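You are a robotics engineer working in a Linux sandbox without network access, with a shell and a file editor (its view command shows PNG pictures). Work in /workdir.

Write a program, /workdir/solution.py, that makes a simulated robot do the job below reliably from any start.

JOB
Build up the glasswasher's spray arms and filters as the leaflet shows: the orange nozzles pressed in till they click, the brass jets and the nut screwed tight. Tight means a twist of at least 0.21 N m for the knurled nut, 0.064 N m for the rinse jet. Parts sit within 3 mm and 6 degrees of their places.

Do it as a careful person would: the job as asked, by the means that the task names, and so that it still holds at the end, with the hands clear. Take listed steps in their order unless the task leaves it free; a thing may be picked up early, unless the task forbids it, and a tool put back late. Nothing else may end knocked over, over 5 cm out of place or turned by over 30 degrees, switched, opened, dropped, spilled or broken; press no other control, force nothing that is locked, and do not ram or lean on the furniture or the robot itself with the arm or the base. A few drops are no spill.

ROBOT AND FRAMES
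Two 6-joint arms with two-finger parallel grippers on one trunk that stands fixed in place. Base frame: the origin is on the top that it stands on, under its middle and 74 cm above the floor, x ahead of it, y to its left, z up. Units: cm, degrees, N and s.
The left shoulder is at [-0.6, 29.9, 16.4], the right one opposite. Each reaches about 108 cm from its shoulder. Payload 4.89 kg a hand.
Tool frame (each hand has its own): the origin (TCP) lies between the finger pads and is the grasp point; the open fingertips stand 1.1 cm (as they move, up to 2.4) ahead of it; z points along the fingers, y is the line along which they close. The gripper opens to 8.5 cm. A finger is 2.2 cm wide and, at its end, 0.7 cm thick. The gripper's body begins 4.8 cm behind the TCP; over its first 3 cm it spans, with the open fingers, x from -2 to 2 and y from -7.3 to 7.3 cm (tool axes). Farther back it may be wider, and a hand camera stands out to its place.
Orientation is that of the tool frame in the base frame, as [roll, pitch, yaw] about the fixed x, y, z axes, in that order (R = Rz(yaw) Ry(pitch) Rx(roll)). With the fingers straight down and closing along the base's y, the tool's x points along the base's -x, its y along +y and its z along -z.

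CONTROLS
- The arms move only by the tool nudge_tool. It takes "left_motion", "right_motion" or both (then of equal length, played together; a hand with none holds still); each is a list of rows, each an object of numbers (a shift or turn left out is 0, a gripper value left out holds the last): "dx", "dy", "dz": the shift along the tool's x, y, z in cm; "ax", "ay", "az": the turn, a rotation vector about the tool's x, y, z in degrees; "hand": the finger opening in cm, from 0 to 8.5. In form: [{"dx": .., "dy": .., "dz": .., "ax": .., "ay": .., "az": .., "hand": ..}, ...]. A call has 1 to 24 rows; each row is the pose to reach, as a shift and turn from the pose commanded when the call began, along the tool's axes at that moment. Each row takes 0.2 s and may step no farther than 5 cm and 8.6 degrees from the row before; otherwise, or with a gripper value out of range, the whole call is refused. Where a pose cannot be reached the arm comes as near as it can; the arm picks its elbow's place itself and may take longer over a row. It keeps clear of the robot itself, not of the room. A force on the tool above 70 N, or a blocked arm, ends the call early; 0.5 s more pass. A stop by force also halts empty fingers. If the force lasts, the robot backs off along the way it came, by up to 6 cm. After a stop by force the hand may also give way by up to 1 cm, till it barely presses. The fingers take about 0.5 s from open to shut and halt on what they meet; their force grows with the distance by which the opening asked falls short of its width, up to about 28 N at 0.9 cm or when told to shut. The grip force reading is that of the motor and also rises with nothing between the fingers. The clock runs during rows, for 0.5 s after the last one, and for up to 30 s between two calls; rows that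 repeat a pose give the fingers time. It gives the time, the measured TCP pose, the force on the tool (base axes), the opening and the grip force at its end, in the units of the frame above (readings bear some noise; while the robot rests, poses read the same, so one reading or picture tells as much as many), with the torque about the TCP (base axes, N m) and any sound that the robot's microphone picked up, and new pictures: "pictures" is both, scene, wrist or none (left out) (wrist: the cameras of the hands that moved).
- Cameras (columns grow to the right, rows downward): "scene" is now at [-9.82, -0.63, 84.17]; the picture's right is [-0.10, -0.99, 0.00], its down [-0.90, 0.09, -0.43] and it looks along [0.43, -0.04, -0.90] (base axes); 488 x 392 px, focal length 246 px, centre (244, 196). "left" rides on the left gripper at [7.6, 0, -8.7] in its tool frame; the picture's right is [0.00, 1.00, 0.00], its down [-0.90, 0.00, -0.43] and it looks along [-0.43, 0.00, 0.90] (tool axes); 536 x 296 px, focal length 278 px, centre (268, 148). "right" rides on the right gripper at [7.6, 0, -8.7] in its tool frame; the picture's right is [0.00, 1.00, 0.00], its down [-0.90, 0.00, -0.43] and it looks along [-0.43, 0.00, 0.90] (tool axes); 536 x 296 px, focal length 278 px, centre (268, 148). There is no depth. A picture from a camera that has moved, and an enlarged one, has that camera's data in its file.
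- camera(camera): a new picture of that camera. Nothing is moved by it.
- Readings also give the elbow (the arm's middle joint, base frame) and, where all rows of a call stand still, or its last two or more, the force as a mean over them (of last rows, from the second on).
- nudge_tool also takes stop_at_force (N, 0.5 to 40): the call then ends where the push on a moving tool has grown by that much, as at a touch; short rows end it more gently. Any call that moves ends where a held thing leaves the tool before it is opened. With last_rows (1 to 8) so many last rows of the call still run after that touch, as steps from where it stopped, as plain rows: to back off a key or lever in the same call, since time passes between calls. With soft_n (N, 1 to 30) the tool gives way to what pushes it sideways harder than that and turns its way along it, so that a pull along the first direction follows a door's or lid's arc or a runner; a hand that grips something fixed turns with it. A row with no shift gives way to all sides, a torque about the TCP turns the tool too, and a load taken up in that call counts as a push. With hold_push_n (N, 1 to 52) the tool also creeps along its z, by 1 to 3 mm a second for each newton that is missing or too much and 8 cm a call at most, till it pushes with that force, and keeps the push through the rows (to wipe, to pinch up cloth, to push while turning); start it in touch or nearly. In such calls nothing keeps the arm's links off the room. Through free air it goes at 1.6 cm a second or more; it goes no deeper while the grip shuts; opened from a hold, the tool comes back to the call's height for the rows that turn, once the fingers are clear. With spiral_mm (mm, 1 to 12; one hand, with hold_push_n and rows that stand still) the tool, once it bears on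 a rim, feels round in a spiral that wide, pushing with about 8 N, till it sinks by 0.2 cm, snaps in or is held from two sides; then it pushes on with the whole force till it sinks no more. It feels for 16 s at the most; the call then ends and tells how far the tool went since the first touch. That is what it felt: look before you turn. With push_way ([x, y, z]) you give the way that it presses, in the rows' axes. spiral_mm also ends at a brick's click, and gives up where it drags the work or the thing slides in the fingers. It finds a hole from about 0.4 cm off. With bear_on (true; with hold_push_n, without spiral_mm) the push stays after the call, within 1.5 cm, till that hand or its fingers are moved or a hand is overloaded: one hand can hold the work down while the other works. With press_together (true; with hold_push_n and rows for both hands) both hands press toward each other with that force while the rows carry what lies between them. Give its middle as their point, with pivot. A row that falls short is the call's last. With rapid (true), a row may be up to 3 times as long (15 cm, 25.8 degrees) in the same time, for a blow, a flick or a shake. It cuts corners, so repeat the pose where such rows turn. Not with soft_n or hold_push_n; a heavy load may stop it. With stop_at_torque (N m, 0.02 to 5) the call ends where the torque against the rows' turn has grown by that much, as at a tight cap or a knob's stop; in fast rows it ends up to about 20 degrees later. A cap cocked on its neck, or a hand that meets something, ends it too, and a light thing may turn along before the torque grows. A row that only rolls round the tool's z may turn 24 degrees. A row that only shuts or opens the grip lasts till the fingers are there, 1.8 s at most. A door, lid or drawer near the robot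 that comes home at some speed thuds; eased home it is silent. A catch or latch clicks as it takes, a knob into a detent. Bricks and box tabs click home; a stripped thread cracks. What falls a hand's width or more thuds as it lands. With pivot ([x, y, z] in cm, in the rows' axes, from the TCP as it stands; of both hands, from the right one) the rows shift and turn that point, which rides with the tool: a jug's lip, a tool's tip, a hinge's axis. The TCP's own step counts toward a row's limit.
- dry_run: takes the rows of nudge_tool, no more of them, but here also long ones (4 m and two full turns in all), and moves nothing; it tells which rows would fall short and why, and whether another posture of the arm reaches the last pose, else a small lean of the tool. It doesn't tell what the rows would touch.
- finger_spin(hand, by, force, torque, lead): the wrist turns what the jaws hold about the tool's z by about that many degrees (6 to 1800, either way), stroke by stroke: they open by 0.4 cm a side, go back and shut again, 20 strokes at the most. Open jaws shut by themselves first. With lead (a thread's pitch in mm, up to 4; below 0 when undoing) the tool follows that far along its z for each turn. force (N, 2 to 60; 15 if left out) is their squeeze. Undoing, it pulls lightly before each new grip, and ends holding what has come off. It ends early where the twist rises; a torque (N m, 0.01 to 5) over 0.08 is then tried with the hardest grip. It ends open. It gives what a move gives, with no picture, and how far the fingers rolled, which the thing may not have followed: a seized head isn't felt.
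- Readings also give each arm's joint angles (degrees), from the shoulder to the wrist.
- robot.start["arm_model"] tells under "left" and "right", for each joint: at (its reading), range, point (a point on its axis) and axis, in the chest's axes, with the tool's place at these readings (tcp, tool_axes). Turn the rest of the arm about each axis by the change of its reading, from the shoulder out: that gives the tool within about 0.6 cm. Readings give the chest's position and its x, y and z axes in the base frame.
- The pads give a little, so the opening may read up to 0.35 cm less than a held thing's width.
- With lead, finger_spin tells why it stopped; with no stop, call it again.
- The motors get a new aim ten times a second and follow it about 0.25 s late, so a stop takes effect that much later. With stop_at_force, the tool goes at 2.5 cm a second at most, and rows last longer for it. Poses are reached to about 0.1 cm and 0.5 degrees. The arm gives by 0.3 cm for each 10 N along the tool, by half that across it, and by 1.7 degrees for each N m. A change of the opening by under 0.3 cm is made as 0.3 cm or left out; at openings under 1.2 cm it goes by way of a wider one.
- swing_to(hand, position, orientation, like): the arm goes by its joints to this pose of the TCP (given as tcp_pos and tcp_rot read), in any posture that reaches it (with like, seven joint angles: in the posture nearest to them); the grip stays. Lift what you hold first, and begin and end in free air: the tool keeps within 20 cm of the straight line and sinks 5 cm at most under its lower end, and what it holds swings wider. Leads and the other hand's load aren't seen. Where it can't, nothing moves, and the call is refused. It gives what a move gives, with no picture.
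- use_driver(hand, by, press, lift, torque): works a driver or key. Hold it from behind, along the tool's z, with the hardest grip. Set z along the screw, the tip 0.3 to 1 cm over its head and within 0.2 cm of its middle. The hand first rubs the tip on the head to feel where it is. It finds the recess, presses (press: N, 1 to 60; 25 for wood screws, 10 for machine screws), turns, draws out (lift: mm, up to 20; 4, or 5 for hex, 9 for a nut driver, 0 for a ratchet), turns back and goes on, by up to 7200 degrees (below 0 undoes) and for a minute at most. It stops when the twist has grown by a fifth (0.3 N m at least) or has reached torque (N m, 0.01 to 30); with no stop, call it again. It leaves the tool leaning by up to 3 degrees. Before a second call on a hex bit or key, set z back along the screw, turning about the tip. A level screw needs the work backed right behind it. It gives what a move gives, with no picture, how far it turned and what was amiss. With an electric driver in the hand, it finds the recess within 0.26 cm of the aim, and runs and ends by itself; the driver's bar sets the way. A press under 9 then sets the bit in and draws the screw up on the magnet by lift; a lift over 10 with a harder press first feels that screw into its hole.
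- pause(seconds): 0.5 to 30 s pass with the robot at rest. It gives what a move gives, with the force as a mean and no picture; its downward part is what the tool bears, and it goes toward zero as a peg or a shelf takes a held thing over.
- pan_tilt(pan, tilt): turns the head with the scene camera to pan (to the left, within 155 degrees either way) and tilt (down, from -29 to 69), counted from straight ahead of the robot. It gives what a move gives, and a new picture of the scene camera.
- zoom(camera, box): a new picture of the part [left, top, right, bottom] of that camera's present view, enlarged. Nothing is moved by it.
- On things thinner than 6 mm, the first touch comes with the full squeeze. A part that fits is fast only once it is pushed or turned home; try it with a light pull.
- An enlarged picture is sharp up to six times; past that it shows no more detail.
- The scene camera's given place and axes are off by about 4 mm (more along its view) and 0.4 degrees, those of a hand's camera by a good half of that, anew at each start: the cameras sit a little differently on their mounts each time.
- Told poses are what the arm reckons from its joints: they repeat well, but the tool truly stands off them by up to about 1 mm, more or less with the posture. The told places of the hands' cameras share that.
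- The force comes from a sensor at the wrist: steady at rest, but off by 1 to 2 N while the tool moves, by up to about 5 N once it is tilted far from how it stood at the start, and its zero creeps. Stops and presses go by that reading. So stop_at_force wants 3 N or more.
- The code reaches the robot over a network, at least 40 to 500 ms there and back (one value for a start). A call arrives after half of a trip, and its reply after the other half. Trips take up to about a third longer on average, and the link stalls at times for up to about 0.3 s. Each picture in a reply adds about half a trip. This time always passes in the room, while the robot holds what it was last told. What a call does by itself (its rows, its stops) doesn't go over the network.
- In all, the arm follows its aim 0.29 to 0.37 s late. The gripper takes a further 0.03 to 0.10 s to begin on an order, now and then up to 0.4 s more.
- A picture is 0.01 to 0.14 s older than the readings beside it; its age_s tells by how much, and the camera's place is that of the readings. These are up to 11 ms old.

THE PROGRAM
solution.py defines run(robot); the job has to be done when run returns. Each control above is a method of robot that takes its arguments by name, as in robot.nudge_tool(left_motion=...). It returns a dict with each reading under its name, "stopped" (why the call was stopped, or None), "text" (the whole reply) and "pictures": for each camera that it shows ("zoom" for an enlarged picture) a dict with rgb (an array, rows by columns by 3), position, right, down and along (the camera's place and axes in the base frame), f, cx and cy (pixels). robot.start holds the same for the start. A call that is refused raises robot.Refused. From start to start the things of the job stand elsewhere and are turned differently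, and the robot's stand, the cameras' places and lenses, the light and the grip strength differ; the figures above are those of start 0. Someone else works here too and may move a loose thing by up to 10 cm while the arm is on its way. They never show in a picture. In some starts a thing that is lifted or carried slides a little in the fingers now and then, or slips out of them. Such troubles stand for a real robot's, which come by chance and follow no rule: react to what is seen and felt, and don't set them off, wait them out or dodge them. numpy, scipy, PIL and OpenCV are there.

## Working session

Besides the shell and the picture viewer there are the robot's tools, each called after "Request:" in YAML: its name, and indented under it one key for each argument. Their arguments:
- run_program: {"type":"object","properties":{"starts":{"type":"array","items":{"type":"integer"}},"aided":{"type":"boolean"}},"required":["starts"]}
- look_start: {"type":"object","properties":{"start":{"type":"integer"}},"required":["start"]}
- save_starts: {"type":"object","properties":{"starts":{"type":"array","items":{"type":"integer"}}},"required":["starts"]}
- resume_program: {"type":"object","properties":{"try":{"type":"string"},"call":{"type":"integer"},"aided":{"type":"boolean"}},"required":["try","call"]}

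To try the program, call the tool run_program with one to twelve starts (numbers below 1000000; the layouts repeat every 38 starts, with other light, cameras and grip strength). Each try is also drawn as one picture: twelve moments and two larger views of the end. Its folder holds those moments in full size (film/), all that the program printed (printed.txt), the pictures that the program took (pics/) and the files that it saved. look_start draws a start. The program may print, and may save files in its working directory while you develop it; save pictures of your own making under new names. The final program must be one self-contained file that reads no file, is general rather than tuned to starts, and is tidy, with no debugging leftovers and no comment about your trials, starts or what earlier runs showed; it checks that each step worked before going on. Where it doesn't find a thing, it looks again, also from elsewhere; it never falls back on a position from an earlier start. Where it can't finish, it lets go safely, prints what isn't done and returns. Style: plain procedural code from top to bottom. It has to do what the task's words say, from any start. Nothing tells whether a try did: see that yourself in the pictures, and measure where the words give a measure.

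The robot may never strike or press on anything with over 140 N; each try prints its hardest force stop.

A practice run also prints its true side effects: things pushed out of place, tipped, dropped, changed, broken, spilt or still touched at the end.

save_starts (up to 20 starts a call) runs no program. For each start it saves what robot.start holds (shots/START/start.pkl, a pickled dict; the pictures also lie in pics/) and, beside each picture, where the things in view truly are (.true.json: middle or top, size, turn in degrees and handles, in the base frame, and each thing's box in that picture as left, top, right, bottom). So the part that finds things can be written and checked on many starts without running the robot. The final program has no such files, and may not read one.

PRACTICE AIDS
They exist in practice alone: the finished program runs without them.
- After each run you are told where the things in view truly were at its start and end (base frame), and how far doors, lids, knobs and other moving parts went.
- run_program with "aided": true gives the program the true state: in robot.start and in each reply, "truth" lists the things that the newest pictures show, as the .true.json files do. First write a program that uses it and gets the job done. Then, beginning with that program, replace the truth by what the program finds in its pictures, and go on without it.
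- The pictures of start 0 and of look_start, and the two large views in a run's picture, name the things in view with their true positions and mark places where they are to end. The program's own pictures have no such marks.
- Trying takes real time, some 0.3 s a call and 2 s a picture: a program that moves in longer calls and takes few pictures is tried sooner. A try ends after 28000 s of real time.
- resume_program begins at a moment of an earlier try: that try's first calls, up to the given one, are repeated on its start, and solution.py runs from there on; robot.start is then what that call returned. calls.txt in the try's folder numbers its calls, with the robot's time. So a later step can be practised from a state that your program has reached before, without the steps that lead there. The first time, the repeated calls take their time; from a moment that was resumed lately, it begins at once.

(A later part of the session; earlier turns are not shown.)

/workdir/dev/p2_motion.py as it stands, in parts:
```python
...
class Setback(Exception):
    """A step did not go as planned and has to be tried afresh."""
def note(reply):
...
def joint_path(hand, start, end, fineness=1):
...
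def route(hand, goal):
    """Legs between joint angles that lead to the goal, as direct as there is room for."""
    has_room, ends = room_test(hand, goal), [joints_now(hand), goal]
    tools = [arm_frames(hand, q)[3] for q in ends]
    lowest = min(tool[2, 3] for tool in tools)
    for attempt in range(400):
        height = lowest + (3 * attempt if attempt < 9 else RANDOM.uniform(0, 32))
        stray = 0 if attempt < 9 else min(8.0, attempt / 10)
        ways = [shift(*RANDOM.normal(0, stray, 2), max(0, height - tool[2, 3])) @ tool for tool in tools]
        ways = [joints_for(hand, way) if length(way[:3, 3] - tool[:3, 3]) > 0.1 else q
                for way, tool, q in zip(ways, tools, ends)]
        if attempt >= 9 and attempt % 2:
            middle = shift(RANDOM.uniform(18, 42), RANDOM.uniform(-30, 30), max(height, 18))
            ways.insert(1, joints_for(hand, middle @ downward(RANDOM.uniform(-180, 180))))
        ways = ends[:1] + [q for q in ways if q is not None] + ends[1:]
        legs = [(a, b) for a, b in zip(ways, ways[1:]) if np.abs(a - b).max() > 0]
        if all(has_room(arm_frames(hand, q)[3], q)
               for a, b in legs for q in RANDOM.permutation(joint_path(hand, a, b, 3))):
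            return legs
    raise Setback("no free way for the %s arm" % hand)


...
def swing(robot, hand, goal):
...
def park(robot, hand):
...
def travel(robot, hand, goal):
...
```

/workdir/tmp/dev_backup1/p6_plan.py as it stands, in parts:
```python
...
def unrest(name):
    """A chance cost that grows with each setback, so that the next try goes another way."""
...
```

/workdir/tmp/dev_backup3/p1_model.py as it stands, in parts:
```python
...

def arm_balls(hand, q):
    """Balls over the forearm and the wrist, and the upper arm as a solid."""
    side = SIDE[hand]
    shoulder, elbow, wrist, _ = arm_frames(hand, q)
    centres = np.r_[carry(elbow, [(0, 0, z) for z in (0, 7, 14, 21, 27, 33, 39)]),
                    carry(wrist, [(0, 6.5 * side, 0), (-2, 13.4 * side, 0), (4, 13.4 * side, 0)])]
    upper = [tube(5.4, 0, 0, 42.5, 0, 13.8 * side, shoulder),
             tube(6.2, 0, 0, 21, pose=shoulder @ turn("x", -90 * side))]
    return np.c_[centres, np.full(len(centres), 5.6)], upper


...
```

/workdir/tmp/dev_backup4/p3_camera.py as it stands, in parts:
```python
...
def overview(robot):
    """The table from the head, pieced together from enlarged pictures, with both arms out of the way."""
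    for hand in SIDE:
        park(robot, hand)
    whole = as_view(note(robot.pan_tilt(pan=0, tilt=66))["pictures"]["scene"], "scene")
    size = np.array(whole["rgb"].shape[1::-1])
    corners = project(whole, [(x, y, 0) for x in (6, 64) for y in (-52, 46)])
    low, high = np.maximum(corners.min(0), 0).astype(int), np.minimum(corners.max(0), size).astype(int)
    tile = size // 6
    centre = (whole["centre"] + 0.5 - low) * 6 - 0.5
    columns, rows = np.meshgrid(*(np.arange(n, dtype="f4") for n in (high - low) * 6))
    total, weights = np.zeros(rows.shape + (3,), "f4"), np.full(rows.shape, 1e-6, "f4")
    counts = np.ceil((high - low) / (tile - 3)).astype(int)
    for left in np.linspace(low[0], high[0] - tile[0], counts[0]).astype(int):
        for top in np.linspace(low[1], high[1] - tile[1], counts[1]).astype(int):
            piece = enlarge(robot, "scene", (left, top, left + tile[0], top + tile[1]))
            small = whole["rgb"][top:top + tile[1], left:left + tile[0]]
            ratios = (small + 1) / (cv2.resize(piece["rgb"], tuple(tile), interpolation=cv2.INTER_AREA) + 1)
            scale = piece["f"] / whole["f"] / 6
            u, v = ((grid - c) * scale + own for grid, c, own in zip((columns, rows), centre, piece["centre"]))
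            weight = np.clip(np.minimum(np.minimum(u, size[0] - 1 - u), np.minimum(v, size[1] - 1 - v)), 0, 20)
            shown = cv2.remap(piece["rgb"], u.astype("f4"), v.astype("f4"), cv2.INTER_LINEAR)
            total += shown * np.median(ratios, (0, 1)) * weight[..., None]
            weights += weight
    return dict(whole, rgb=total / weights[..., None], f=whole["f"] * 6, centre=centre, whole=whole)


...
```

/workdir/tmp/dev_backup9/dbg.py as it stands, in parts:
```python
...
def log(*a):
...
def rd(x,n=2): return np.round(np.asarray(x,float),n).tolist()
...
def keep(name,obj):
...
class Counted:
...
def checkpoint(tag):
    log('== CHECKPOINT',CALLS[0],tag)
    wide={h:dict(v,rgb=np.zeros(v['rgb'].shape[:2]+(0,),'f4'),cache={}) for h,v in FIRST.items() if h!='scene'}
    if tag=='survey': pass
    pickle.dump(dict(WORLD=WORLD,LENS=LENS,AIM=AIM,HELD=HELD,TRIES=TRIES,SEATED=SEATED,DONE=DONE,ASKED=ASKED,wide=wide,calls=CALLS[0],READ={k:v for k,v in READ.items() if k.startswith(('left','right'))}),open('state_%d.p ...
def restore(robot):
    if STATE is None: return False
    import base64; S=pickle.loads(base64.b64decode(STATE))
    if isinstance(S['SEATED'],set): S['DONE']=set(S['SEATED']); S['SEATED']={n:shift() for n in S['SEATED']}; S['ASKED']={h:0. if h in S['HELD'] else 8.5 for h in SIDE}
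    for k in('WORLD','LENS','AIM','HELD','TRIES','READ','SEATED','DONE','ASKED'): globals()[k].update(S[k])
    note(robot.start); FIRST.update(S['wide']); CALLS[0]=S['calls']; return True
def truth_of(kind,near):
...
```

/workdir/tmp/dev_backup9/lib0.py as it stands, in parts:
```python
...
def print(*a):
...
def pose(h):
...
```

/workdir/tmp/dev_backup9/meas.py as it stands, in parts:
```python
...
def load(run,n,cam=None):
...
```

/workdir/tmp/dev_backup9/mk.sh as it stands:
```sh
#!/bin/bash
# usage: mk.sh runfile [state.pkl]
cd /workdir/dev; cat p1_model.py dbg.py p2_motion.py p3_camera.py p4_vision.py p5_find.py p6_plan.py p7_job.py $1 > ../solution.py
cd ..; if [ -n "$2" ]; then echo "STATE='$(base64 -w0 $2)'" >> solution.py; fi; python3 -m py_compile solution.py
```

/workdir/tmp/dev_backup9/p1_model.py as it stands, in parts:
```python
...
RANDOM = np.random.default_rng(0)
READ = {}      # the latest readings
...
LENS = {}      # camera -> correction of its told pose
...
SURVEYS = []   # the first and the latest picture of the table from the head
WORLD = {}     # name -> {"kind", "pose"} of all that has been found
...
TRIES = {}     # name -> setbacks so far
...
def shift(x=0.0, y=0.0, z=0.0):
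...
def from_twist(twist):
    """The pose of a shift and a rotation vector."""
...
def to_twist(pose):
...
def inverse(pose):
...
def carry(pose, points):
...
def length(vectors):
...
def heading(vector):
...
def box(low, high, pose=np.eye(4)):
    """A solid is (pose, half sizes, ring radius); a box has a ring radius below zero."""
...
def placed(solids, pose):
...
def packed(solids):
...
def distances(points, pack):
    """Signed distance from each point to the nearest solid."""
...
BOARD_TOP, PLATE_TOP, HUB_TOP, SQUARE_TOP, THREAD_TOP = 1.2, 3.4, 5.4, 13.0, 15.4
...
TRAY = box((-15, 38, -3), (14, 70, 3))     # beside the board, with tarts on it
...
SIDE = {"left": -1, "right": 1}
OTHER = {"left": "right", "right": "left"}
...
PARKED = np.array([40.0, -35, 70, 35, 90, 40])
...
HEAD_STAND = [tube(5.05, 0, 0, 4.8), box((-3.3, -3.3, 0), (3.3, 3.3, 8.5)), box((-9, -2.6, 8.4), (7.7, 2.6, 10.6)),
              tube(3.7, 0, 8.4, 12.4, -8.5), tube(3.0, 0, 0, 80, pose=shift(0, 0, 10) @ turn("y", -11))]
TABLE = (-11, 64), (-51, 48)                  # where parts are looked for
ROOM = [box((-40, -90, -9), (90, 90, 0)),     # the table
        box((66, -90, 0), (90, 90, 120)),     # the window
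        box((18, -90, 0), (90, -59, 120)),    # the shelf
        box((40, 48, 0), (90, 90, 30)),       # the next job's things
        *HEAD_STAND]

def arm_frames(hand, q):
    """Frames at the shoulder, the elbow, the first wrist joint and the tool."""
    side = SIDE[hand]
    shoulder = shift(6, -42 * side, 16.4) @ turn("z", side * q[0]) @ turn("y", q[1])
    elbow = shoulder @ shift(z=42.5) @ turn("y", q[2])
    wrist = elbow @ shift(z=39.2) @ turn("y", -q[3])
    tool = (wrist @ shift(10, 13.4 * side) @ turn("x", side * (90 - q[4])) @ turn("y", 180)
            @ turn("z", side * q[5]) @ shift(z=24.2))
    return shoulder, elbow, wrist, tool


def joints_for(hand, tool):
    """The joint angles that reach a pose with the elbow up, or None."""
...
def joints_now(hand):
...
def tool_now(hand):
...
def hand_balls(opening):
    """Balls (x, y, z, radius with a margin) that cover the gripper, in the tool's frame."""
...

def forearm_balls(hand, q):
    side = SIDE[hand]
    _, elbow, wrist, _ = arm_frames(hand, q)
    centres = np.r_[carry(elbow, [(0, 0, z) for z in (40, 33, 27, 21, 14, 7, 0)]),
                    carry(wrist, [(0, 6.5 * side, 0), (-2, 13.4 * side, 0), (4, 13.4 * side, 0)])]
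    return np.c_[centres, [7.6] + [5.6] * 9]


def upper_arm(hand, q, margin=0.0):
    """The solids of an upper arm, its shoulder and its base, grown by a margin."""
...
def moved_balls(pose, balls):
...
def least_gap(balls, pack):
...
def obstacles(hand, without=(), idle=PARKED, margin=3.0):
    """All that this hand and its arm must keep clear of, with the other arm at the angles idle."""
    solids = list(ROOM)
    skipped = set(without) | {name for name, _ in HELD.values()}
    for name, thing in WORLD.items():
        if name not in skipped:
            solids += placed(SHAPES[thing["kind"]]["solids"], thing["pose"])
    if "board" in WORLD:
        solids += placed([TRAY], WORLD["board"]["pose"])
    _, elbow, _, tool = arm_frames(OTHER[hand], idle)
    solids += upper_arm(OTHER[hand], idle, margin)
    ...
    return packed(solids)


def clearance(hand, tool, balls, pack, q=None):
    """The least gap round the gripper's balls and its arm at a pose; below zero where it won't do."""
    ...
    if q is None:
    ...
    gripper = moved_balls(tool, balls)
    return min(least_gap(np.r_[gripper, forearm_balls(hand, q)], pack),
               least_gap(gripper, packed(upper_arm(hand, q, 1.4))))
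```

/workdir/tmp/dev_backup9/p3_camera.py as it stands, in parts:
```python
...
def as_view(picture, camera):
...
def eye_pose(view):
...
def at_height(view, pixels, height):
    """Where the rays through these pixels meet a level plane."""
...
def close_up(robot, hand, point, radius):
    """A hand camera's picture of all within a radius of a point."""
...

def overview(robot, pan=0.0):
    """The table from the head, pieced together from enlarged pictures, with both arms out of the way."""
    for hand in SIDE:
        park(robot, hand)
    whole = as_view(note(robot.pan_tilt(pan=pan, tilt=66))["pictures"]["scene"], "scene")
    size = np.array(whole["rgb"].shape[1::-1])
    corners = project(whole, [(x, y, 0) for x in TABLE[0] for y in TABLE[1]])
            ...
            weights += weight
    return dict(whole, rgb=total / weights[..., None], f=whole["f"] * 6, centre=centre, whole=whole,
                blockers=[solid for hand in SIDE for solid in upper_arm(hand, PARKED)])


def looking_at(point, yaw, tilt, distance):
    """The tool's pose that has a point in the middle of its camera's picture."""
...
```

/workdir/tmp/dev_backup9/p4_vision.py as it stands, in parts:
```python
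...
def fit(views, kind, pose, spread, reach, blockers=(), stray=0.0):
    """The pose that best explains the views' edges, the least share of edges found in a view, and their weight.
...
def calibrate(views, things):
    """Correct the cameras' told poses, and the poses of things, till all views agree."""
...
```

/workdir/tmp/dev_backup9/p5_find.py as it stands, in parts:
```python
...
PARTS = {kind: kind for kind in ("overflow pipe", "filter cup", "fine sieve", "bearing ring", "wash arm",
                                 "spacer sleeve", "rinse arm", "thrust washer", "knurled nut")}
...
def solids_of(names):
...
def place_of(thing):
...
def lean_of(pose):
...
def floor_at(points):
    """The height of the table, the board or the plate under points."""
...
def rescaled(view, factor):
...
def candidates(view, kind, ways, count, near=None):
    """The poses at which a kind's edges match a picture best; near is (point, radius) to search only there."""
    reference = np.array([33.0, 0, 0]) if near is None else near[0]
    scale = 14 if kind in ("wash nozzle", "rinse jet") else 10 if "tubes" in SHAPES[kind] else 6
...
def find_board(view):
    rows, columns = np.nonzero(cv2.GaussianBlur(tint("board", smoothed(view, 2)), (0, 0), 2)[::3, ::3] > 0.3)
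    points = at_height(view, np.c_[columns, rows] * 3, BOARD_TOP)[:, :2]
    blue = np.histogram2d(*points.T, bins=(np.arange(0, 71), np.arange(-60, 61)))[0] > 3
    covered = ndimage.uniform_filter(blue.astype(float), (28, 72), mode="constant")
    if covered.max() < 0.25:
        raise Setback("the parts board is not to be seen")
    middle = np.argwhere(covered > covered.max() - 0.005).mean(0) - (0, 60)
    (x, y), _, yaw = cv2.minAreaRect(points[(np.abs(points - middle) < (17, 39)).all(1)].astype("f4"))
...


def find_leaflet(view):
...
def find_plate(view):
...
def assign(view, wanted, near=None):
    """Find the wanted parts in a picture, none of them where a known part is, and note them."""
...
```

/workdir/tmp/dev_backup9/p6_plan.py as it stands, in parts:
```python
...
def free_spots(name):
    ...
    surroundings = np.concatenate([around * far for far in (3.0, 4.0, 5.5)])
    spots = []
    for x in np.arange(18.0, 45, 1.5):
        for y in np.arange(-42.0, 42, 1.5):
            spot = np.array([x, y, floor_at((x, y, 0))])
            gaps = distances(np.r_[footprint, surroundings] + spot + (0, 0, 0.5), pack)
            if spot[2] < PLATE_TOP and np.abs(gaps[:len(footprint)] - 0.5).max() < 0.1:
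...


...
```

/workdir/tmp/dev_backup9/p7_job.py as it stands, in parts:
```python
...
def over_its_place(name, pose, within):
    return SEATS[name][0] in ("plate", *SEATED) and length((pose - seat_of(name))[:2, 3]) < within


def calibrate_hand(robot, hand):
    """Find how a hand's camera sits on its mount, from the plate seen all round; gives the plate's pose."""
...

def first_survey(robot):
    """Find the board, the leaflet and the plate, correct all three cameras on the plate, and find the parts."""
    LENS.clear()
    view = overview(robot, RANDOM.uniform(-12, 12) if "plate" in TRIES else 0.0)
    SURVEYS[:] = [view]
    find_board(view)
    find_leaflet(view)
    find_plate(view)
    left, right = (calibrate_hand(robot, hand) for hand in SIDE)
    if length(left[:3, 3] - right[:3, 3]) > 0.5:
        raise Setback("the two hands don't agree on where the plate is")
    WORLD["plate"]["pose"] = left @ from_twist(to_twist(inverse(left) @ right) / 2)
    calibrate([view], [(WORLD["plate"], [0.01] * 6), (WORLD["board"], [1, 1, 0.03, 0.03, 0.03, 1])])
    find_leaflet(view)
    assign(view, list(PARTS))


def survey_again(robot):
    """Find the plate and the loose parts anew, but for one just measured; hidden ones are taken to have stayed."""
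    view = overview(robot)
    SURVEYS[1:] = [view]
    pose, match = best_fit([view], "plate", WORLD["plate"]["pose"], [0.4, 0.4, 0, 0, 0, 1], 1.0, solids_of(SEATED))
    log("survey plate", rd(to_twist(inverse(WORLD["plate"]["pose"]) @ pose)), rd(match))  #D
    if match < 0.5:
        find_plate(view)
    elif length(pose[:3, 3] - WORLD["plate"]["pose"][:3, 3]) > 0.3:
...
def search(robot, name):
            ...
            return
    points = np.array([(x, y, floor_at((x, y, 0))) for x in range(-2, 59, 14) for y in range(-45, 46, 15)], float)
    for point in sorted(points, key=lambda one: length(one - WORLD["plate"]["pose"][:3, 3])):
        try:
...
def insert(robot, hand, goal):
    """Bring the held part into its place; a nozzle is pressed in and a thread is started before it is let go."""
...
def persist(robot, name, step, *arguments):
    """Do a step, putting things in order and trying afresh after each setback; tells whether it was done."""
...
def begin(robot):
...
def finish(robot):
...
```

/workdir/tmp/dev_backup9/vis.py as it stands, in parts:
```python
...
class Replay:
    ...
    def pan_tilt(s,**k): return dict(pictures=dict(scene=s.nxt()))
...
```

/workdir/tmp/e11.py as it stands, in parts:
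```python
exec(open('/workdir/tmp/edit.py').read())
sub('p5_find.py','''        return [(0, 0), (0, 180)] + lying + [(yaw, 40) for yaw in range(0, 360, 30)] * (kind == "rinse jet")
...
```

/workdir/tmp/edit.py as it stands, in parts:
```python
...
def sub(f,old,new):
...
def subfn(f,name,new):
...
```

```bash
cd /workdir; nproc; free -g | head -2; python - <<'E'
import json,glob,pickle
for s in (36,74,112,150):
    T={}
    for f in glob.glob('shots/%d/pics/*.true.json'%s):
        j=json.load(open(f)); j=j if isinstance(j,list) else j.get('things',j)
        for t in j: T[(t['name'],tuple(t.get('centre',t.get('middle',[]))))]=t
    st=pickle.load(open('shots/%d/start.pkl'%s,'rb'))
    print(s,st['right_tcp_pos'],st['left_tcp_pos'],[(k,v) for k,v in st.items() if k.startswith('head')],[k for k in T if any(w in k[0] for w in ('plate','jet','nozz','board'))])
for s in range(0,20):
    st=pickle.load(open('shots/%d/start.pkl'%s,'rb')); print(s,st['right_tcp_pos'],st['left_tcp_pos'],[v for k,v in st.items() if k.startswith('head')])
E
ls runs/054_start36/pics | wc -l; grep -n "ROOM\|TABLE\|PARKED\|TRAY" dev/p*.py | cut -c1-170
```

```text
2
               total        used        free      shared  buff/cache   available
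Mem:               3           0           3           0           0           3
36 [35.1, -89.14, 28.88] [56.0, -3.51, 32.23] [('head pan, tilt', [-34.3, 63.7])] [('sump plate', (33.3, -49.0, 8.9))]
74 [20.78, -91.21, 29.42] [38.5, -5.29, 35.17] [('head pan, tilt', [-42.6, 58.9])] [('sump plate', (33.3, -49.0, 8.9)), ('wash nozzle', (24.4, -67.0, 2.0)), ('wash nozzle', (14.4, -62.8, 0.8)), ('rinse jet', (12.7, -75.8, 1.0)), ('rinse jet', (19.7, -70.9, 2.2)), ('rinse jet', (14.5, -66.4, 0.9)), ('rinse jet', (20.5, -79.0, 2.2))]
112 [35.06, -89.32, 33.48] [38.67, -3.71, 35.99] [('head pan, tilt', [-42.3, 59.1])] [('sump plate', (33.3, -49.0, 8.9))]
150 [35.01, -90.05, 30.54] [46.96, -6.8, 27.61] [('head pan, tilt', [-53.5, 55.4])] [('sump plate', (33.3, -49.0, 8.9))]
0 [55.07, -49.24, 28.56] [56.11, -0.71, 33.62] [[-5.8, 64.2]]
1 [45.36, -48.03, 30.39] [47.07, -5.86, 28.54] [[-12.1, 64.0]]
2 [35.34, -52.98, 28.08] [47.46, -2.15, 27.27] [[-4.6, 64.4]]
3 [45.74, -52.59, 33.83] [56.02, -3.1, 33.17] [[-1.1, 61.8]]
4 [43.6, -44.91, 34.37] [38.86, -1.05, 36.61] [[-10.1, 64.5]]
5 [58.46, -37.19, 37.22] [54.93, 11.69, 28.44] [[-6.8, 64.6]]
6 [55.6, -41.19, 33.19] [55.49, 7.8, 37.38] [[-1.6, 64.4]]
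7 [55.33, -46.88, 26.9] [55.7, 6.69, 31.42] [[-4.1, 63.7]]
8 [43.87, -52.25, 32.0] [47.33, -2.76, 27.86] [[-7.7, 64.2]]
9 [42.99, -47.07, 32.88] [46.7, -8.51, 37.29] [[-5.3, 64.3]]
10 [40.81, -52.47, 32.89] [56.1, 1.17, 34.73] [[-6.8, 62.4]]
11 [42.91, -54.13, 33.19] [47.28, -4.32, 28.28] [[-7.0, 65.1]]
12 [58.43, -50.06, 33.16] [55.93, 4.62, 36.48] [[-7.8, 64.6]]
13 [51.25, -36.86, 31.85] [54.77, 12.51, 30.35] [[-7.9, 66.3]]
14 [58.68, -51.89, 33.02] [56.06, 1.57, 32.11] [[-4.0, 64.7]]
15 [45.99, -53.56, 32.34] [38.59, -4.58, 36.74] [[-3.4, 62.3]]
16 [50.14, -43.83, 31.07] [55.8, 5.48, 31.83] [[-3.6, 64.7]]
17 [54.22, -40.27, 34.16] [55.01, 11.08, 31.37] [[-2.2, 60.8]]
18 [51.32, -28.19, 27.17] [55.05, 10.64, 33.11] [[-14.6, 61.2]]
19 [31.06, -77.86, 31.56] [55.89, -4.96, 31.56] [[-5.0, 64.7]]
90
dev/p1_model.py:171:TRAY = box((-15, 38, -3), (14, 70, 3))     # beside the board, with tarts on it
dev/p1_model.py:217:PARKED = np.array([40.0, -35, 70, 35, 90, 40])
dev/p1_model.py:221:TABLE = (-11, 64), (-51, 48)                  # where parts are looked for
dev/p1_model.py:222:ROOM = [box((-40, -90, -9), (90, 90, 0)),     # the table
dev/p1_model.py:330:def obstacles(hand, without=(), idle=PARKED, margin=3.0):
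dev/p1_model.py:332:    solids = list(ROOM)
dev/p1_model.py:338:        solids += placed([TRAY], WORLD["board"]["pose"])
dev/p2_motion.py:183:    if np.abs(joints_now(hand) - PARKED).max() > 8:
dev/p2_motion.py:184:        swing(robot, hand, PARKED)
dev/p3_camera.py:52:    corners = project(whole, [(x, y, 0) for x in TABLE[0] for y in TABLE[1]])
dev/p3_camera.py:71:                blockers=[solid for hand in SIDE for solid in upper_arm(hand, PARKED)])
dev/p5_find.py:142:    big = ROOM[1:] + view.get("blockers", []) + solids_of({"leaflet"} & set(WORLD))
dev/p5_find.py:143:    big += placed([TRAY], WORLD["board"]["pose"]) + [upper_arm(hand, PARKED)[2] for hand in SIDE]
dev/p5_find.py:146:    low, high = np.transpose(TABLE)
dev/p5_find.py:160:    points = np.mgrid[slice(*TABLE[0], 0.5), slice(*TABLE[1], 0.5), 0:1].reshape(3, -1).T
dev/p5_find.py:325:    middle, pack = carry(pose, middle_of(PARTS[name])), packed(solids_of(set(WORLD) - {name}) + ROOM[:1])
dev/p6_plan.py:97:    foot, pack = np.r_[middle[:2], points[:, 2].min()], packed(neighbours(name, middle) + ROOM[:1])
dev/p6_plan.py:161:    to_trunk = least_gap(balls, packed(upper_arm(hand, q) + upper_arm(OTHER[hand], PARKED)))
```

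```bash
cd /workdir; cat dev/p4_vision.py | sed -n 95,218p; ls runs/054_start36/film
```

```text
    return np.log(rgb[..., 0] + 10) * (kind not in ("overflow pipe", "filter cup", "leaflet"))


def edge_table(view, kind, pixels, normals, flags, step, half=20):
    """For each edge point, how much each place along its normal looks like that edge."""
    image = smoothed(view, 0.7 * step)
    offsets = np.arange(-half - 1, half + 2) * step
    profiles = 0
    for aside in (-1.5, 0, 1.5):
        grid = pixels[:, None] + offsets[:, None] * normals[:, None] + aside * step * normals[:, None, ::-1] * (-1, 1)
        profiles = profiles + cv2.remap(image, grid.astype("f4"), None, cv2.INTER_LINEAR,
                                        borderMode=cv2.BORDER_REPLICATE) / 3
    level = ndimage.uniform_filter1d(profiles.mean(2), 9, axis=1)[:, 1:-1] + 30
    contrast = length(profiles[:, 2:] - profiles[:, :-2]) / level
    table = contrast / (contrast + 0.15)
    shade = tint(kind, profiles)
    fall = shade[:, :-2] - shade[:, 2:]
    table += 0.5 * flags[:, None] * fall / (np.abs(fall) + 0.2)
    return table - ndimage.uniform_filter1d(table, 15, axis=1) * 0.7, contrast


def edge_slopes(view, pose, points, normals):
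    """Pixels by which edges move along their normals for a twist of the thing, and for one of the camera."""
    own = inverse(eye_pose(view)) @ pose
    seen = carry(own, points)
    pull = view["f"] / seen[:, 2:] * np.c_[normals, -(normals * seen[:, :2]).sum(1) / seen[:, 2]]
    turned = pull @ own[:3, :3]
    return (np.c_[turned, np.radians(np.cross(points, turned))], -np.c_[pull, np.radians(np.cross(seen, pull))])


def nearest_peaks(table, contrast, within):
    """Offsets of the edges nearest to the model's, and how far each is to be trusted."""
    half = table.shape[1] // 2
    peaks = (contrast >= np.roll(contrast, 1, 1)) & (contrast > np.roll(contrast, -1, 1))
    worth = np.where(peaks, table, 0) * np.exp(-0.5 * ((np.arange(2 * half + 1) - half) / within) ** 2)
    best, rows = worth[:, 1:-1].argmax(1) + 1, np.arange(len(table))
    a, b, c = (contrast[rows, best + i] for i in (-1, 0, 1))
    offsets = best - half + np.clip(0.5 * (a - c) / np.minimum(a - 2 * b + c, -1e-6), -0.5, 0.5)
    return offsets, np.clip(worth[rows, best], 0, 0.3) / 0.3


def edge_data(view, kind, pose, step, blockers):
    points, pixels, normals, flags = seen_edges(view, kind, pose, list(blockers) + view.get("blockers", []))
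    if len(points) < 8:
        return None
    table, contrast = edge_table(view, kind, pixels, normals, flags, step)
    return (table, contrast, np.where(flags, 1.0, 0.6), *(s / step for s in edge_slopes(view, pose, points, normals)))


def pixel_scale(view, pose):
    return view["f"] / max(1.0, carry(inverse(eye_pose(view)), pose[:3, 3])[2])


def fit(views, kind, pose, spread, reach, blockers=(), stray=0.0):
    """The pose that best explains the views' edges, the least share of edges found in a view, and their weight.

    spread is how far each part of the twist is expected to be off, reach how far the edges may be, in cm.
    """
    spread, start = np.array(spread, float) + 1e-6, pose
    pose = pose @ from_twist(RANDOM.normal(0, spread * stray))
    for share in (1.0, 0.5, 0.25) if reach else ():
        data = [edge_data(view, kind, pose, max(1, round(pixel_scale(view, pose) * reach * share / 14)), blockers)
                for view in views]
        if not any(data):
            break
        table, _, weights, slopes, _ = (np.concatenate(column) for column in zip(*filter(None, data)))
        so_far, rows = to_twist(inverse(start) @ pose), np.arange(len(table))
        mean, scatter = np.zeros(6), np.diag((spread * share) ** 2)
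        for blur in (3, 2.5, 2, 1.5, 1.2, 1, 0.7, 0.7):
            twists = np.r_[[mean], RANDOM.multivariate_normal(mean, scatter, 250, method="eigh")]
            places = np.clip(np.rint(twists @ slopes.T).astype(int) + 20, 0, 40)
            scores = ndimage.gaussian_filter1d(table, blur, axis=1)[rows, places] @ weights / weights.sum()
            best = twists[np.argsort(0.002 * (((twists + so_far) / spread) ** 2).sum(1) - scores)[:25]]
            mean, scatter = best.mean(0), 0.75 * np.cov(best.T) + 0.25 * scatter
        pose = pose @ from_twist(mean)
    for within in (3.0, 2.0, 1.5, 1.5):
        data = [edge_data(view, kind, pose, 1 + (pixel_scale(view, pose) > 70), blockers) for view in views]
        if not any(data):
            break
        table, contrast, weights, slopes, _ = (np.concatenate(column) for column in zip(*filter(None, data)))
        offsets, trust = nearest_peaks(table, contrast, within)
        weighted = slopes.T * weights * trust / 10
        pose = pose @ from_twist(np.linalg.solve(weighted @ slopes + np.diag(spread ** -2),
                                                 weighted @ offsets - to_twist(inverse(start) @ pose) / spread ** 2))
    found = [(nearest_peaks(one[0], one[1], 1.5)[1] @ one[2], one[2].sum()) if one else (0, 1) for one in data]
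    return pose, min(seen / due for seen, due in found), sum(seen - 0.45 * due for seen, due in found)


def best_fit(views, kind, pose, spread, reach, blockers=()):
    """The best of several fits from different beginnings, as (pose, match)."""
    fits = [fit(views, kind, pose, np.array(spread) / 3, reach / 4, blockers)]
    for attempt in range(12):
        fits.append(fit(views, kind, pose, spread, reach / (1 + attempt % 2), blockers, min(1.0, attempt // 2 / 2)))
        best = max(fits, key=lambda one: one[2])
        if attempt >= 2 and best[1] > 0.82:
            break
    keepfit(views, kind, pose, spread, reach, blockers, best)  #D
    return best[:2]


def calibrate(views, things):
    """Correct the cameras' told poses, and the poses of things, till all views agree."""
    cameras = sorted({view["camera"] for view in views})
    spread = np.concatenate([spread for _, spread in things] + [[0.25] * 3 + [0.25] * 3] * len(cameras)) + 1e-6
    so_far = np.zeros(len(spread))
    for step, within in ((3, 6), (3, 4), (2, 4), (2, 3), (1, 3), (1, 2), (1, 1.5), (1, 1.5)):
        matrix, vector = np.diag(spread ** -2), -so_far / spread ** 2
        for view in views:
            for i, (thing, _) in enumerate(things):
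                data = edge_data(view, thing["kind"], thing["pose"], step, ())
                if data:
                    offsets, trust = nearest_peaks(data[0], data[1], within)
                    slopes = np.zeros((len(offsets), len(spread)))
                    j = len(things) + cameras.index(view["camera"])
                    slopes[:, 6 * i:6 * i + 6], slopes[:, 6 * j:6 * j + 6] = data[3:]
                    weighted = slopes.T * data[2] * trust / 10
                    matrix, vector = matrix + weighted @ slopes, vector + weighted @ offsets
        change = np.linalg.solve(matrix, vector)
        so_far += change
        twists = [from_twist(twist) for twist in change.reshape(-1, 6)]
        for (thing, _), twist in zip(things, twists):
            thing["pose"] = thing["pose"] @ twist
        for camera, twist in zip(cameras, twists[len(things):]):
            LENS[camera] = LENS.get(camera, np.eye(4)) @ twist
00_0s.png
01_8s.png
02_36s.png
03_40s.png
04_53s.png
05_62s.png
06_79s.png
07_87s.png
08_90s.png
09_104s.png
10_113s.png
11_114s.png
```

```bash
cd /workdir; cat tmp/edit.py; sed -n 70,95p dev/p4_vision.py; cat > tmp/e10.py <<'E'
exec(open('/workdir/tmp/edit.py').read())
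# ---- the room goes with the board
sub('p1_model.py','''TRAY = box((-15, 38, -3), (14, 70, 3))     # beside the board, with tarts on it
''','''BESIDE_BOARD = [box((-15, 38, -3), (14, 70, 3)),           # a tray of tarts
                box((9.5, 47, -3), (60, 120, 30)),         # the next job's things
                box((-12.5, -120, -3), (60, -60, 120))]    # the shelf
''')
sub('p1_model.py','''PARKED = np.array([40.0, -35, 70, 35, 90, 40])
''','''PARKED = {hand: np.array([40.0, -35, 70, 35, 90, 40]) for hand in SIDE}
''')
s=open('/workdir/dev/p1_model.py').read(); a=s.index('TABLE = (-11, 64)'); b=s.index('def arm_frames')
sub('p1_model.py',s[a:b],'''ROOM = [box((-40, -200, -9), (90, 200, 0)),     # the table
        box((66, -200, 0), (90, 200, 120)),     # the window
        *HEAD_STAND]


def furniture():
    return ROOM + (placed(BESIDE_BOARD, WORLD["board"]["pose"]) if "board" in WORLD else [])


def search_area():
    """The ranges of x and of y in which parts are looked for."""
    return np.array([(-11, 64), np.add((-52, 47), round(WORLD["board"]["pose"][1, 3]))])


def from_base(hand, point):
    return length(point[:2] - (6, -42 * SIDE[hand]))


''')
subfn('p1_model.py','forearm_balls','''def arm_balls(hand, q):
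    """Balls that cover the forearm, the elbow and the wrist."""
    side = SIDE[hand]
    _, elbow, wrist, _ = arm_frames(hand, q)
    centres = np.r_[carry(elbow, [(0, 0, z) for z in (40, 33, 27, 21, 14, 7, 0)] + [(0, y * side, 0) for y in (7, 14)]),
                    carry(wrist, [(0, 6.5 * side, 0), (-2, 13.4 * side, 0), (4, 13.4 * side, 0)])]
    return np.c_[centres, [7.6] + [5.6] * 6 + [7.0] * 2 + [5.6] * 3]
''')
sub('p1_model.py','forearm_balls(hand, q)], pack)','arm_balls(hand, q)], pack)')
sub('p1_model.py','def obstacles(hand, without=(), idle=PARKED, margin=3.0):','def obstacles(hand, without=(), idle=None, margin=3.0):')
sub('p1_model.py','''with the other arm at the angles idle."""
    solids = list(ROOM)
''','''with the other arm parked or at the angles idle."""
    solids, idle = furniture(), PARKED[OTHER[hand]] if idle is None else idle
''')
sub('p1_model.py','''    if "board" in WORLD:
        solids += placed([TRAY], WORLD["board"]["pose"])
''','')
sub('p2_motion.py','''    if np.abs(joints_now(hand) - PARKED).max() > 8:
        swing(robot, hand, PARKED)''','''    if np.abs(joints_now(hand) - PARKED[hand]).max() > 8:
        swing(robot, hand, PARKED[hand])''')
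sub('p2_motion.py','''            middle = shift(RANDOM.uniform(18, 42), RANDOM.uniform(-30, 30), max(height, 18))
''','''            across = (tools[0][1, 3] + tools[1][1, 3]) / 2 + RANDOM.uniform(-30, 30)
            middle = shift(RANDOM.uniform(18, 42), across, max(height, 18))
''')
subfn('p3_camera.py','overview',open('/workdir/dev/p3_camera.py').read().split('def overview')[1].split('\n\n\n')[0].join(['''def glance(robot, pan, tilt):
    """A picture from the head with both arms out of the way."""
    for hand in SIDE:
        park(robot, hand)
    view = as_view(note(robot.pan_tilt(pan=float(pan), tilt=float(tilt)))["pictures"]["scene"], "scene")
    return dict(view, blockers=[solid for hand in SIDE for solid in upper_arm(hand, PARKED[hand])])


def overview''','\n']))
sub('p3_camera.py','''    """The table from the head, pieced together from enlarged pictures, with both arms out of the way."""
    for hand in SIDE:
        park(robot, hand)
    whole = as_view(note(robot.pan_tilt(pan=pan, tilt=66))["pictures"]["scene"], "scene")
''','''    """The table from the head, pieced together from enlarged pictures."""
    xs, ys = search_area()
    aside = WORLD["board"]["pose"][1, 3]
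    whole = glance(robot, pan + round(heading((70, aside)), -1), 66 - abs(aside) // 5)
''')
sub('p3_camera.py','for x in TABLE[0] for y in TABLE[1]','for x in xs for y in ys')
sub('p3_camera.py','''centre=centre, whole=whole,
                blockers=[solid for hand in SIDE for solid in upper_arm(hand, PARKED)])''','''centre=centre, whole=whole)''')
sub('p5_find.py','''    big = ROOM[1:] + view.get("blockers", []) + solids_of({"leaflet"} & set(WORLD))
    big += placed([TRAY], WORLD["board"]["pose"]) + [upper_arm(hand, PARKED)[2] for hand in SIDE]
''','''    big = furniture()[1:] + view.get("blockers", []) + solids_of({"leaflet"} & set(WORLD))
    big += [upper_arm(hand, PARKED[hand])[2] for hand in SIDE]
''')
sub('p5_find.py','np.transpose(TABLE)','search_area().T')
sub('p5_find.py','''    points = np.mgrid[slice(*TABLE[0], 0.5), slice(*TABLE[1], 0.5), 0:1].reshape(3, -1).T
''','''    xs, ys = search_area()
    points = np.mgrid[slice(*xs, 0.5), slice(*ys, 0.5), 0:1].reshape(3, -1).T
''')
sub('p5_find.py','np.array([33.0, 0, 0]) if near is None','WORLD["board"]["pose"][:3, 3] + (2.5, -1, 0) if near is None')
sub('p6_plan.py','upper_arm(OTHER[hand], PARKED)','upper_arm(OTHER[hand], PARKED[OTHER[hand]])')
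E
python tmp/e10.py; sed -i 's/return ROOM + (placed/return ROOM + (placed/' dev/p1_model.py; sed -n 40,82p dev/p3_camera.py
```

```text
import sys
def sub(f,old,new):
    p='/workdir/dev/'+f; s=open(p).read()
    assert s.count(old)==1,(f,s.count(old),old[:70])
    open(p,'w').write(s.replace(old,new))
def subfn(f,name,new):
    "replace a whole top-level function"
    import re
    p='/workdir/dev/'+f; s=open(p).read()
    m=re.search(r'^def %s\(.*?(?=^\S|\Z)'%name,s[:],re.S|re.M)
    start=s.index('def %s('%name); rest=s[start:]; n=re.search(r'\n\n\n?(?=\S)',rest); end=start+(n.start() if n else len(rest.rstrip('\n')))
    open(p,'w').write(s[:start]+new.strip('\n')+s[end:])
def smoothed(view, blur):
    cache = view.setdefault("cache", {})
    if blur not in cache:
        cache[blur] = cv2.GaussianBlur(view["rgb"], (0, 0), blur)
    return cache[blur]


def ramp(values, low, high):
    return np.clip((values - low) / (high - low), 0, 1)


HUES = {"wash nozzle": (10, 29), "rinse jet": (33, 56), "thrust washer": (-14, 7), "fine sieve": (100, 155),
        "board": (200, 232)}
DARK = ("spacer sleeve", "knurled nut")


def tint(kind, rgb):
    """A measure that is higher on this kind of thing than round it."""
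    if kind in HUES:
        hue, saturation, _ = np.moveaxis(cv2.cvtColor(rgb + 3, cv2.COLOR_RGB2HSV), -1, 0)
        low, high = HUES[kind]
        off = np.abs((hue - (low + high) / 2 + 180) % 360 - 180) - (high - low) / 2
        return ramp(off, 5, -1) * ramp(saturation, 0.3, 0.55)
    if kind in DARK:
        return -np.log(rgb.max(-1) + 10)
    return np.log(rgb[..., 0] + 10) * (kind not in ("overflow pipe", "filter cup", "leaflet"))
    middle = np.clip(size / 2 + whole["f"] * seen[:2] / seen[2], half, size - half)
    view = enlarge(robot, hand, np.r_[middle - half, middle + half])
    view["blockers"] = placed(finger_solids(opening_now(hand)), tool_now(hand))
    return view


def glance(robot, pan, tilt):
    """A picture from the head with both arms out of the way."""
    for hand in SIDE:
        park(robot, hand)
    view = as_view(note(robot.pan_tilt(pan=float(pan), tilt=float(tilt)))["pictures"]["scene"], "scene")
    return dict(view, blockers=[solid for hand in SIDE for solid in upper_arm(hand, PARKED[hand])])


def overview(robot, pan=0.0):
    """The table from the head, pieced together from enlarged pictures."""
    xs, ys = search_area()
    aside = WORLD["board"]["pose"][1, 3]
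    whole = glance(robot, pan + round(heading((70, aside)), -1), 66 - abs(aside) // 5)
    size = np.array(whole["rgb"].shape[1::-1])
    corners = project(whole, [(x, y, 0) for x in xs for y in ys])
    low, high = np.maximum(corners.min(0), 0).astype(int), np.minimum(corners.max(0), size).astype(int)
    tile = size // 6
    centre = (whole["centre"] + 0.5 - low) * 6 - 0.5
    columns, rows = np.meshgrid(*(np.arange(n, dtype="f4") for n in (high - low) * 6))
    total, weights = np.zeros(rows.shape + (3,), "f4"), np.full(rows.shape, 1e-6, "f4")
    counts = np.ceil((high - low) / (tile - 3)).astype(int)
    for left in np.linspace(low[0], high[0] - tile[0], counts[0]).astype(int):
        for top in np.linspace(low[1], high[1] - tile[1], counts[1]).astype(int):
            piece = enlarge(robot, "scene", (left, top, left + tile[0], top + tile[1]))
            small = whole["rgb"][top:top + tile[1], left:left + tile[0]]
            ratios = (small + 1) / (cv2.resize(piece["rgb"], tuple(tile), interpolation=cv2.INTER_AREA) + 1)
            scale = piece["f"] / whole["f"] / 6
            u, v = ((grid - c) * scale + own for grid, c, own in zip((columns, rows), centre, piece["centre"]))
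            weight = np.clip(np.minimum(np.minimum(u, size[0] - 1 - u), np.minimum(v, size[1] - 1 - v)), 0, 20)
            shown = cv2.remap(piece["rgb"], u.astype("f4"), v.astype("f4"), cv2.INTER_LINEAR)
            total += shown * np.median(ratios, (0, 1)) * weight[..., None]
            weights += weight
    return dict(whole, rgb=total / weights[..., None], f=whole["f"] * 6, centre=centre, whole=whole)


def looking_at(point, yaw, tilt, distance):
    """The tool's pose that has a point in the middle of its camera's picture."""
```

```bash
cd /workdir; cat > tmp/e11.py <<'E'
exec(open('/workdir/tmp/edit.py').read())
sub('p1_model.py','[7.0] * 2','[6.2] * 2')
sub('p5_find.py','''    points = at_height(view, np.c_[columns, rows] * 3, BOARD_TOP)[:, :2]
    blue = np.histogram2d(*points.T, bins=(np.arange(0, 71), np.arange(-60, 61)))[0] > 3
''','''    points = at_height(view, np.c_[columns, rows] * 3, BOARD_TOP)
    for share in np.arange(0.1, 0.7, 0.04):  # the arms have blue caps
        points = points[distances(points + share * (eye_pose(view)[:3, 3] - points), packed(view["blockers"])) > 2]
    points = points[:, :2]
    blue = np.histogram2d(*points.T, bins=(np.arange(0, 71), np.arange(-130, 131)))[0] > 3
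''')
sub('p5_find.py','.mean(0) - (0, 60)','.mean(0) - (0, 130)')
subfn('p7_job.py','calibrate_hand','''def views_of_plate(robot, hand):
    """Pictures of the plate from all round, or from as many sides as the hand can get to."""
    point, balls, pack = carry(WORLD["plate"]["pose"], (0, 0, 7)), hand_balls(8.5), obstacles(hand)
    usual, others = ([tool for tool in (looking_at(point, yaw + 10 * unrest("plate"), tilt, 26) for yaw, tilt in ways)
                      if clearance(hand, tool, balls, pack) > 1]
                     for ways in (((-150, 0), (-90, 10), (-30, -25), (0, 15), (30, 0), (90, -10), (150, 0)),
                                  itertools.product(range(0, 360, 15), (-65, -50, -35, -20, 0, 20))))
    while len(usual) < 5 and others:
        others.sort(key=lambda tool: min((length(tool - one).sum() for one in usual), default=0))
        usual.append(others.pop())
    for tool in usual:
        travel(robot, hand, tool)
        yield close_up(robot, hand, point, 12)


def calibrate_hand(views):
    """Find how a hand's camera sits on its mount, from its pictures of the plate; gives the plate's pose."""
    plate = dict(kind="plate", pose=fit(views, "plate", WORLD["plate"]["pose"], [0.6, 0.6, 0, 0, 0, 1], 1.5)[0])
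    calibrate(views, [(plate, [0.5, 0.5, 0.03, 0.03, 0.03, 1])])
    log("calibrated", views[0]["camera"], len(views), rd(to_twist(LENS[views[0]["camera"]])), rd(to_twist(plate["pose"])), rd([fit([v], "plate", plate["pose"], [0.1, 0.1, 0, 0, 0, 0.1], 0)[1] for v in views]))  #D
    if fit(views, "plate", plate["pose"], [0.1, 0.1, 0, 0, 0, 0.1], 0)[1] < 0.4:
        raise Setback("the pictures of the plate don't agree")
    return plate["pose"]
''')
subfn('p7_job.py','first_survey','''def first_survey(robot):
    """Find the board, the leaflet and the plate, correct all three cameras on the plate, and find the parts."""
    LENS.clear()
    stray = RANDOM.uniform(-12, 12) if "plate" in TRIES else 0.0
    find_board(rescaled(glance(robot, robot.start["head pan, tilt"][0] + 4 * stray, 60), 6))
    log("rough board", rd(to_twist(WORLD["board"]["pose"])))  #D
    for hand in SIDE:  # the farther the table is used on its side, the farther back an arm waits
        PARKED[hand][0] = np.clip(np.max(-SIDE[hand] * search_area()[1]) - 18, 40, 90)
    view = overview(robot, stray)
    SURVEYS[:] = [view]
    find_board(view)
    log("board", rd(to_twist(WORLD["board"]["pose"])), view["rgb"].shape)  #D
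    find_leaflet(view)
    find_plate(view)
    poses = [calibrate_hand(views) for views in (list(views_of_plate(robot, hand)) for hand in SIDE) if len(views) > 2]
    if not poses:
        raise Setback("there is no room to look at the plate")
    if length(poses[0][:3, 3] - poses[-1][:3, 3]) > 0.5:
        raise Setback("the two hands don't agree on where the plate is")
    WORLD["plate"]["pose"] = poses[0] @ from_twist(to_twist(inverse(poses[0]) @ poses[-1]) / 2)
    calibrate([view], [(WORLD["plate"], [0.01] * 6), (WORLD["board"], [1, 1, 0.03, 0.03, 0.03, 1])])
    find_leaflet(view)
    assign(view, list(PARTS))
    log("survey", {n: rd(place_of(WORLD[n]), 1) + [rd(lean_of(WORLD[n]["pose"]), 0), rd(WORLD[n].get("match", 0))] if n in WORLD else None for n in PARTS})  #D
''')
sub('p7_job.py','''    points = np.array([(x, y, floor_at((x, y, 0))) for x in range(-2, 59, 14) for y in range(-45, 46, 15)], float)
''','''    across = np.arange(*search_area()[1], 15) + 6
    points = np.array([(x, y, floor_at((x, y, 0))) for x in range(-2, 59, 14) for y in across], float)
''')
sub('p6_plan.py','''    spots = []
    for x in np.arange(18.0, 45, 1.5):
        for y in np.arange(-42.0, 42, 1.5):
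            spot = np.array([x, y, floor_at((x, y, 0))])
''','''    spots, hands = [], [hand for hand in SIDE if from_base(hand, WORLD["plate"]["pose"][:3, 3]) < 80]
    for x, y in itertools.product(np.arange(18.0, 45, 1.5), np.arange(-43, 41, 1.5) + WORLD["board"]["pose"][1, 3]):
        spot = np.array([x, y, floor_at((x, y, 0))])
        if any(27 < from_base(hand, spot) < 88 for hand in hands):
''')
E
python tmp/e11.py; cat > dev/t16.py <<'E'


def run(robot):
    robot = Counted(robot)
    begin(robot)
    ok = persist(robot, "plate", raise_hands) and persist(robot, "plate", first_survey)
    checkpoint("survey"); log(ok, PARKED)
    keep("survey", dict(view=SURVEYS[0], lens=LENS, truth=TRUTH.get("now")))
    finish(robot)
def print(*a): pass
E
sed -i 's/AIM=AIM,HELD=HELD/PARKED=PARKED,AIM=AIM,HELD=HELD/' dev/dbg.py; sed -i "s/    note(robot.start); FIRST.update(S\['wide'\])/    PARKED.update(S.get('PARKED',{})); note(robot.start); FIRST.update(S['wide'])/" dev/dbg.py; sed -i "s/^    return S$/    PARKED.update(S.get('PARKED',{h:np.array([40.0, -35, 70, 35, 90, 40]) for h in SIDE})); return S/" dev/vis.py
cat > tmp/x3.py <<'E'
__name__='x'
exec(open('tmp/h.py').read())
# direct way to the parked pose, against the shelf where it truly is
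for s in list(range(20))+[36,74,112,150]:
    st=pickle.load(open('shots/%d/start.pkl'%s,'rb')); READ.update(st); WORLD.clear(); out=[]
    for h in SIDE:
        t=tool_now(h); t=shift(z=max(0,45-t[2,3]))@t; q=joints_for(h,t); READ[h+'_joint angles']=np.insert(q,2,0)
    for h in SIDE:
        WORLD.clear(); legs=route(h,PARKED[h]); WORLD['board']=dict(kind='board',pose=shift(30.5,1 if s<20 else -49))
        pk=packed(placed(BESIDE_BOARD,WORLD['board']['pose']))
        g=[least_gap(np.r_[moved_balls(arm_frames(h,q)[3],hand_balls(8.5)),arm_balls(h,q)],pk) for a,b in legs for q in [a,*joint_path(h,a,b)]]
        out.append((len(legs),rd(g[0],0),rd(min(g),0))); READ[h+'_joint angles']=np.insert(PARKED[h],2,0)
    print(s,out)
E
python tmp/x3.py; dev/mk.sh t16.py
```

```text
0 [(1, 29.0, 29.0), (1, -6.0, -6.0)]
1 [(1, 32.0, 32.0), (1, -4.0, -4.0)]
2 [(1, 33.0, 33.0), (1, -4.0, -4.0)]
3 [(1, 28.0, 28.0), (1, -7.0, -7.0)]
4 [(1, 36.0, 36.0), (1, -2.0, -2.0)]
5 [(1, 31.0, 31.0), (1, 3.0, 3.0)]
6 [(1, 31.0, 31.0), (1, -0.0, -0.0)]
7 [(1, 31.0, 31.0), (1, -5.0, -5.0)]
8 [(1, 33.0, 33.0), (1, -6.0, -6.0)]
9 [(1, 31.0, 31.0), (1, -3.0, -3.0)]
10 [(1, 29.0, 29.0), (1, -6.0, -6.0)]
11 [(1, 32.0, 32.0), (1, -8.0, -8.0)]
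12 [(1, 30.0, 30.0), (1, -7.0, -7.0)]
13 [(1, 31.0, 31.0), (1, 3.0, 3.0)]
14 [(1, 29.0, 29.0), (1, -9.0, -9.0)]
15 [(1, 36.0, 36.0), (1, -8.0, -8.0)]
16 [(1, 30.0, 30.0), (1, -2.0, -2.0)]
17 [(1, 31.0, 31.0), (1, 0.0, 0.0)]
18 [(1, 31.0, 31.0), (1, 10.0, 10.0)]
19 [(1, 27.0, 27.0), (1, -19.0, -21.0)]
36 [(1, 14.0, 14.0), (1, 12.0, 12.0)]
74 [(1, 14.0, 14.0), (1, 10.0, 10.0)]
112 [(1, 14.0, 14.0), (1, 12.0, 12.0)]
150 [(1, 14.0, 14.0), (1, 11.0, 11.0)]
```

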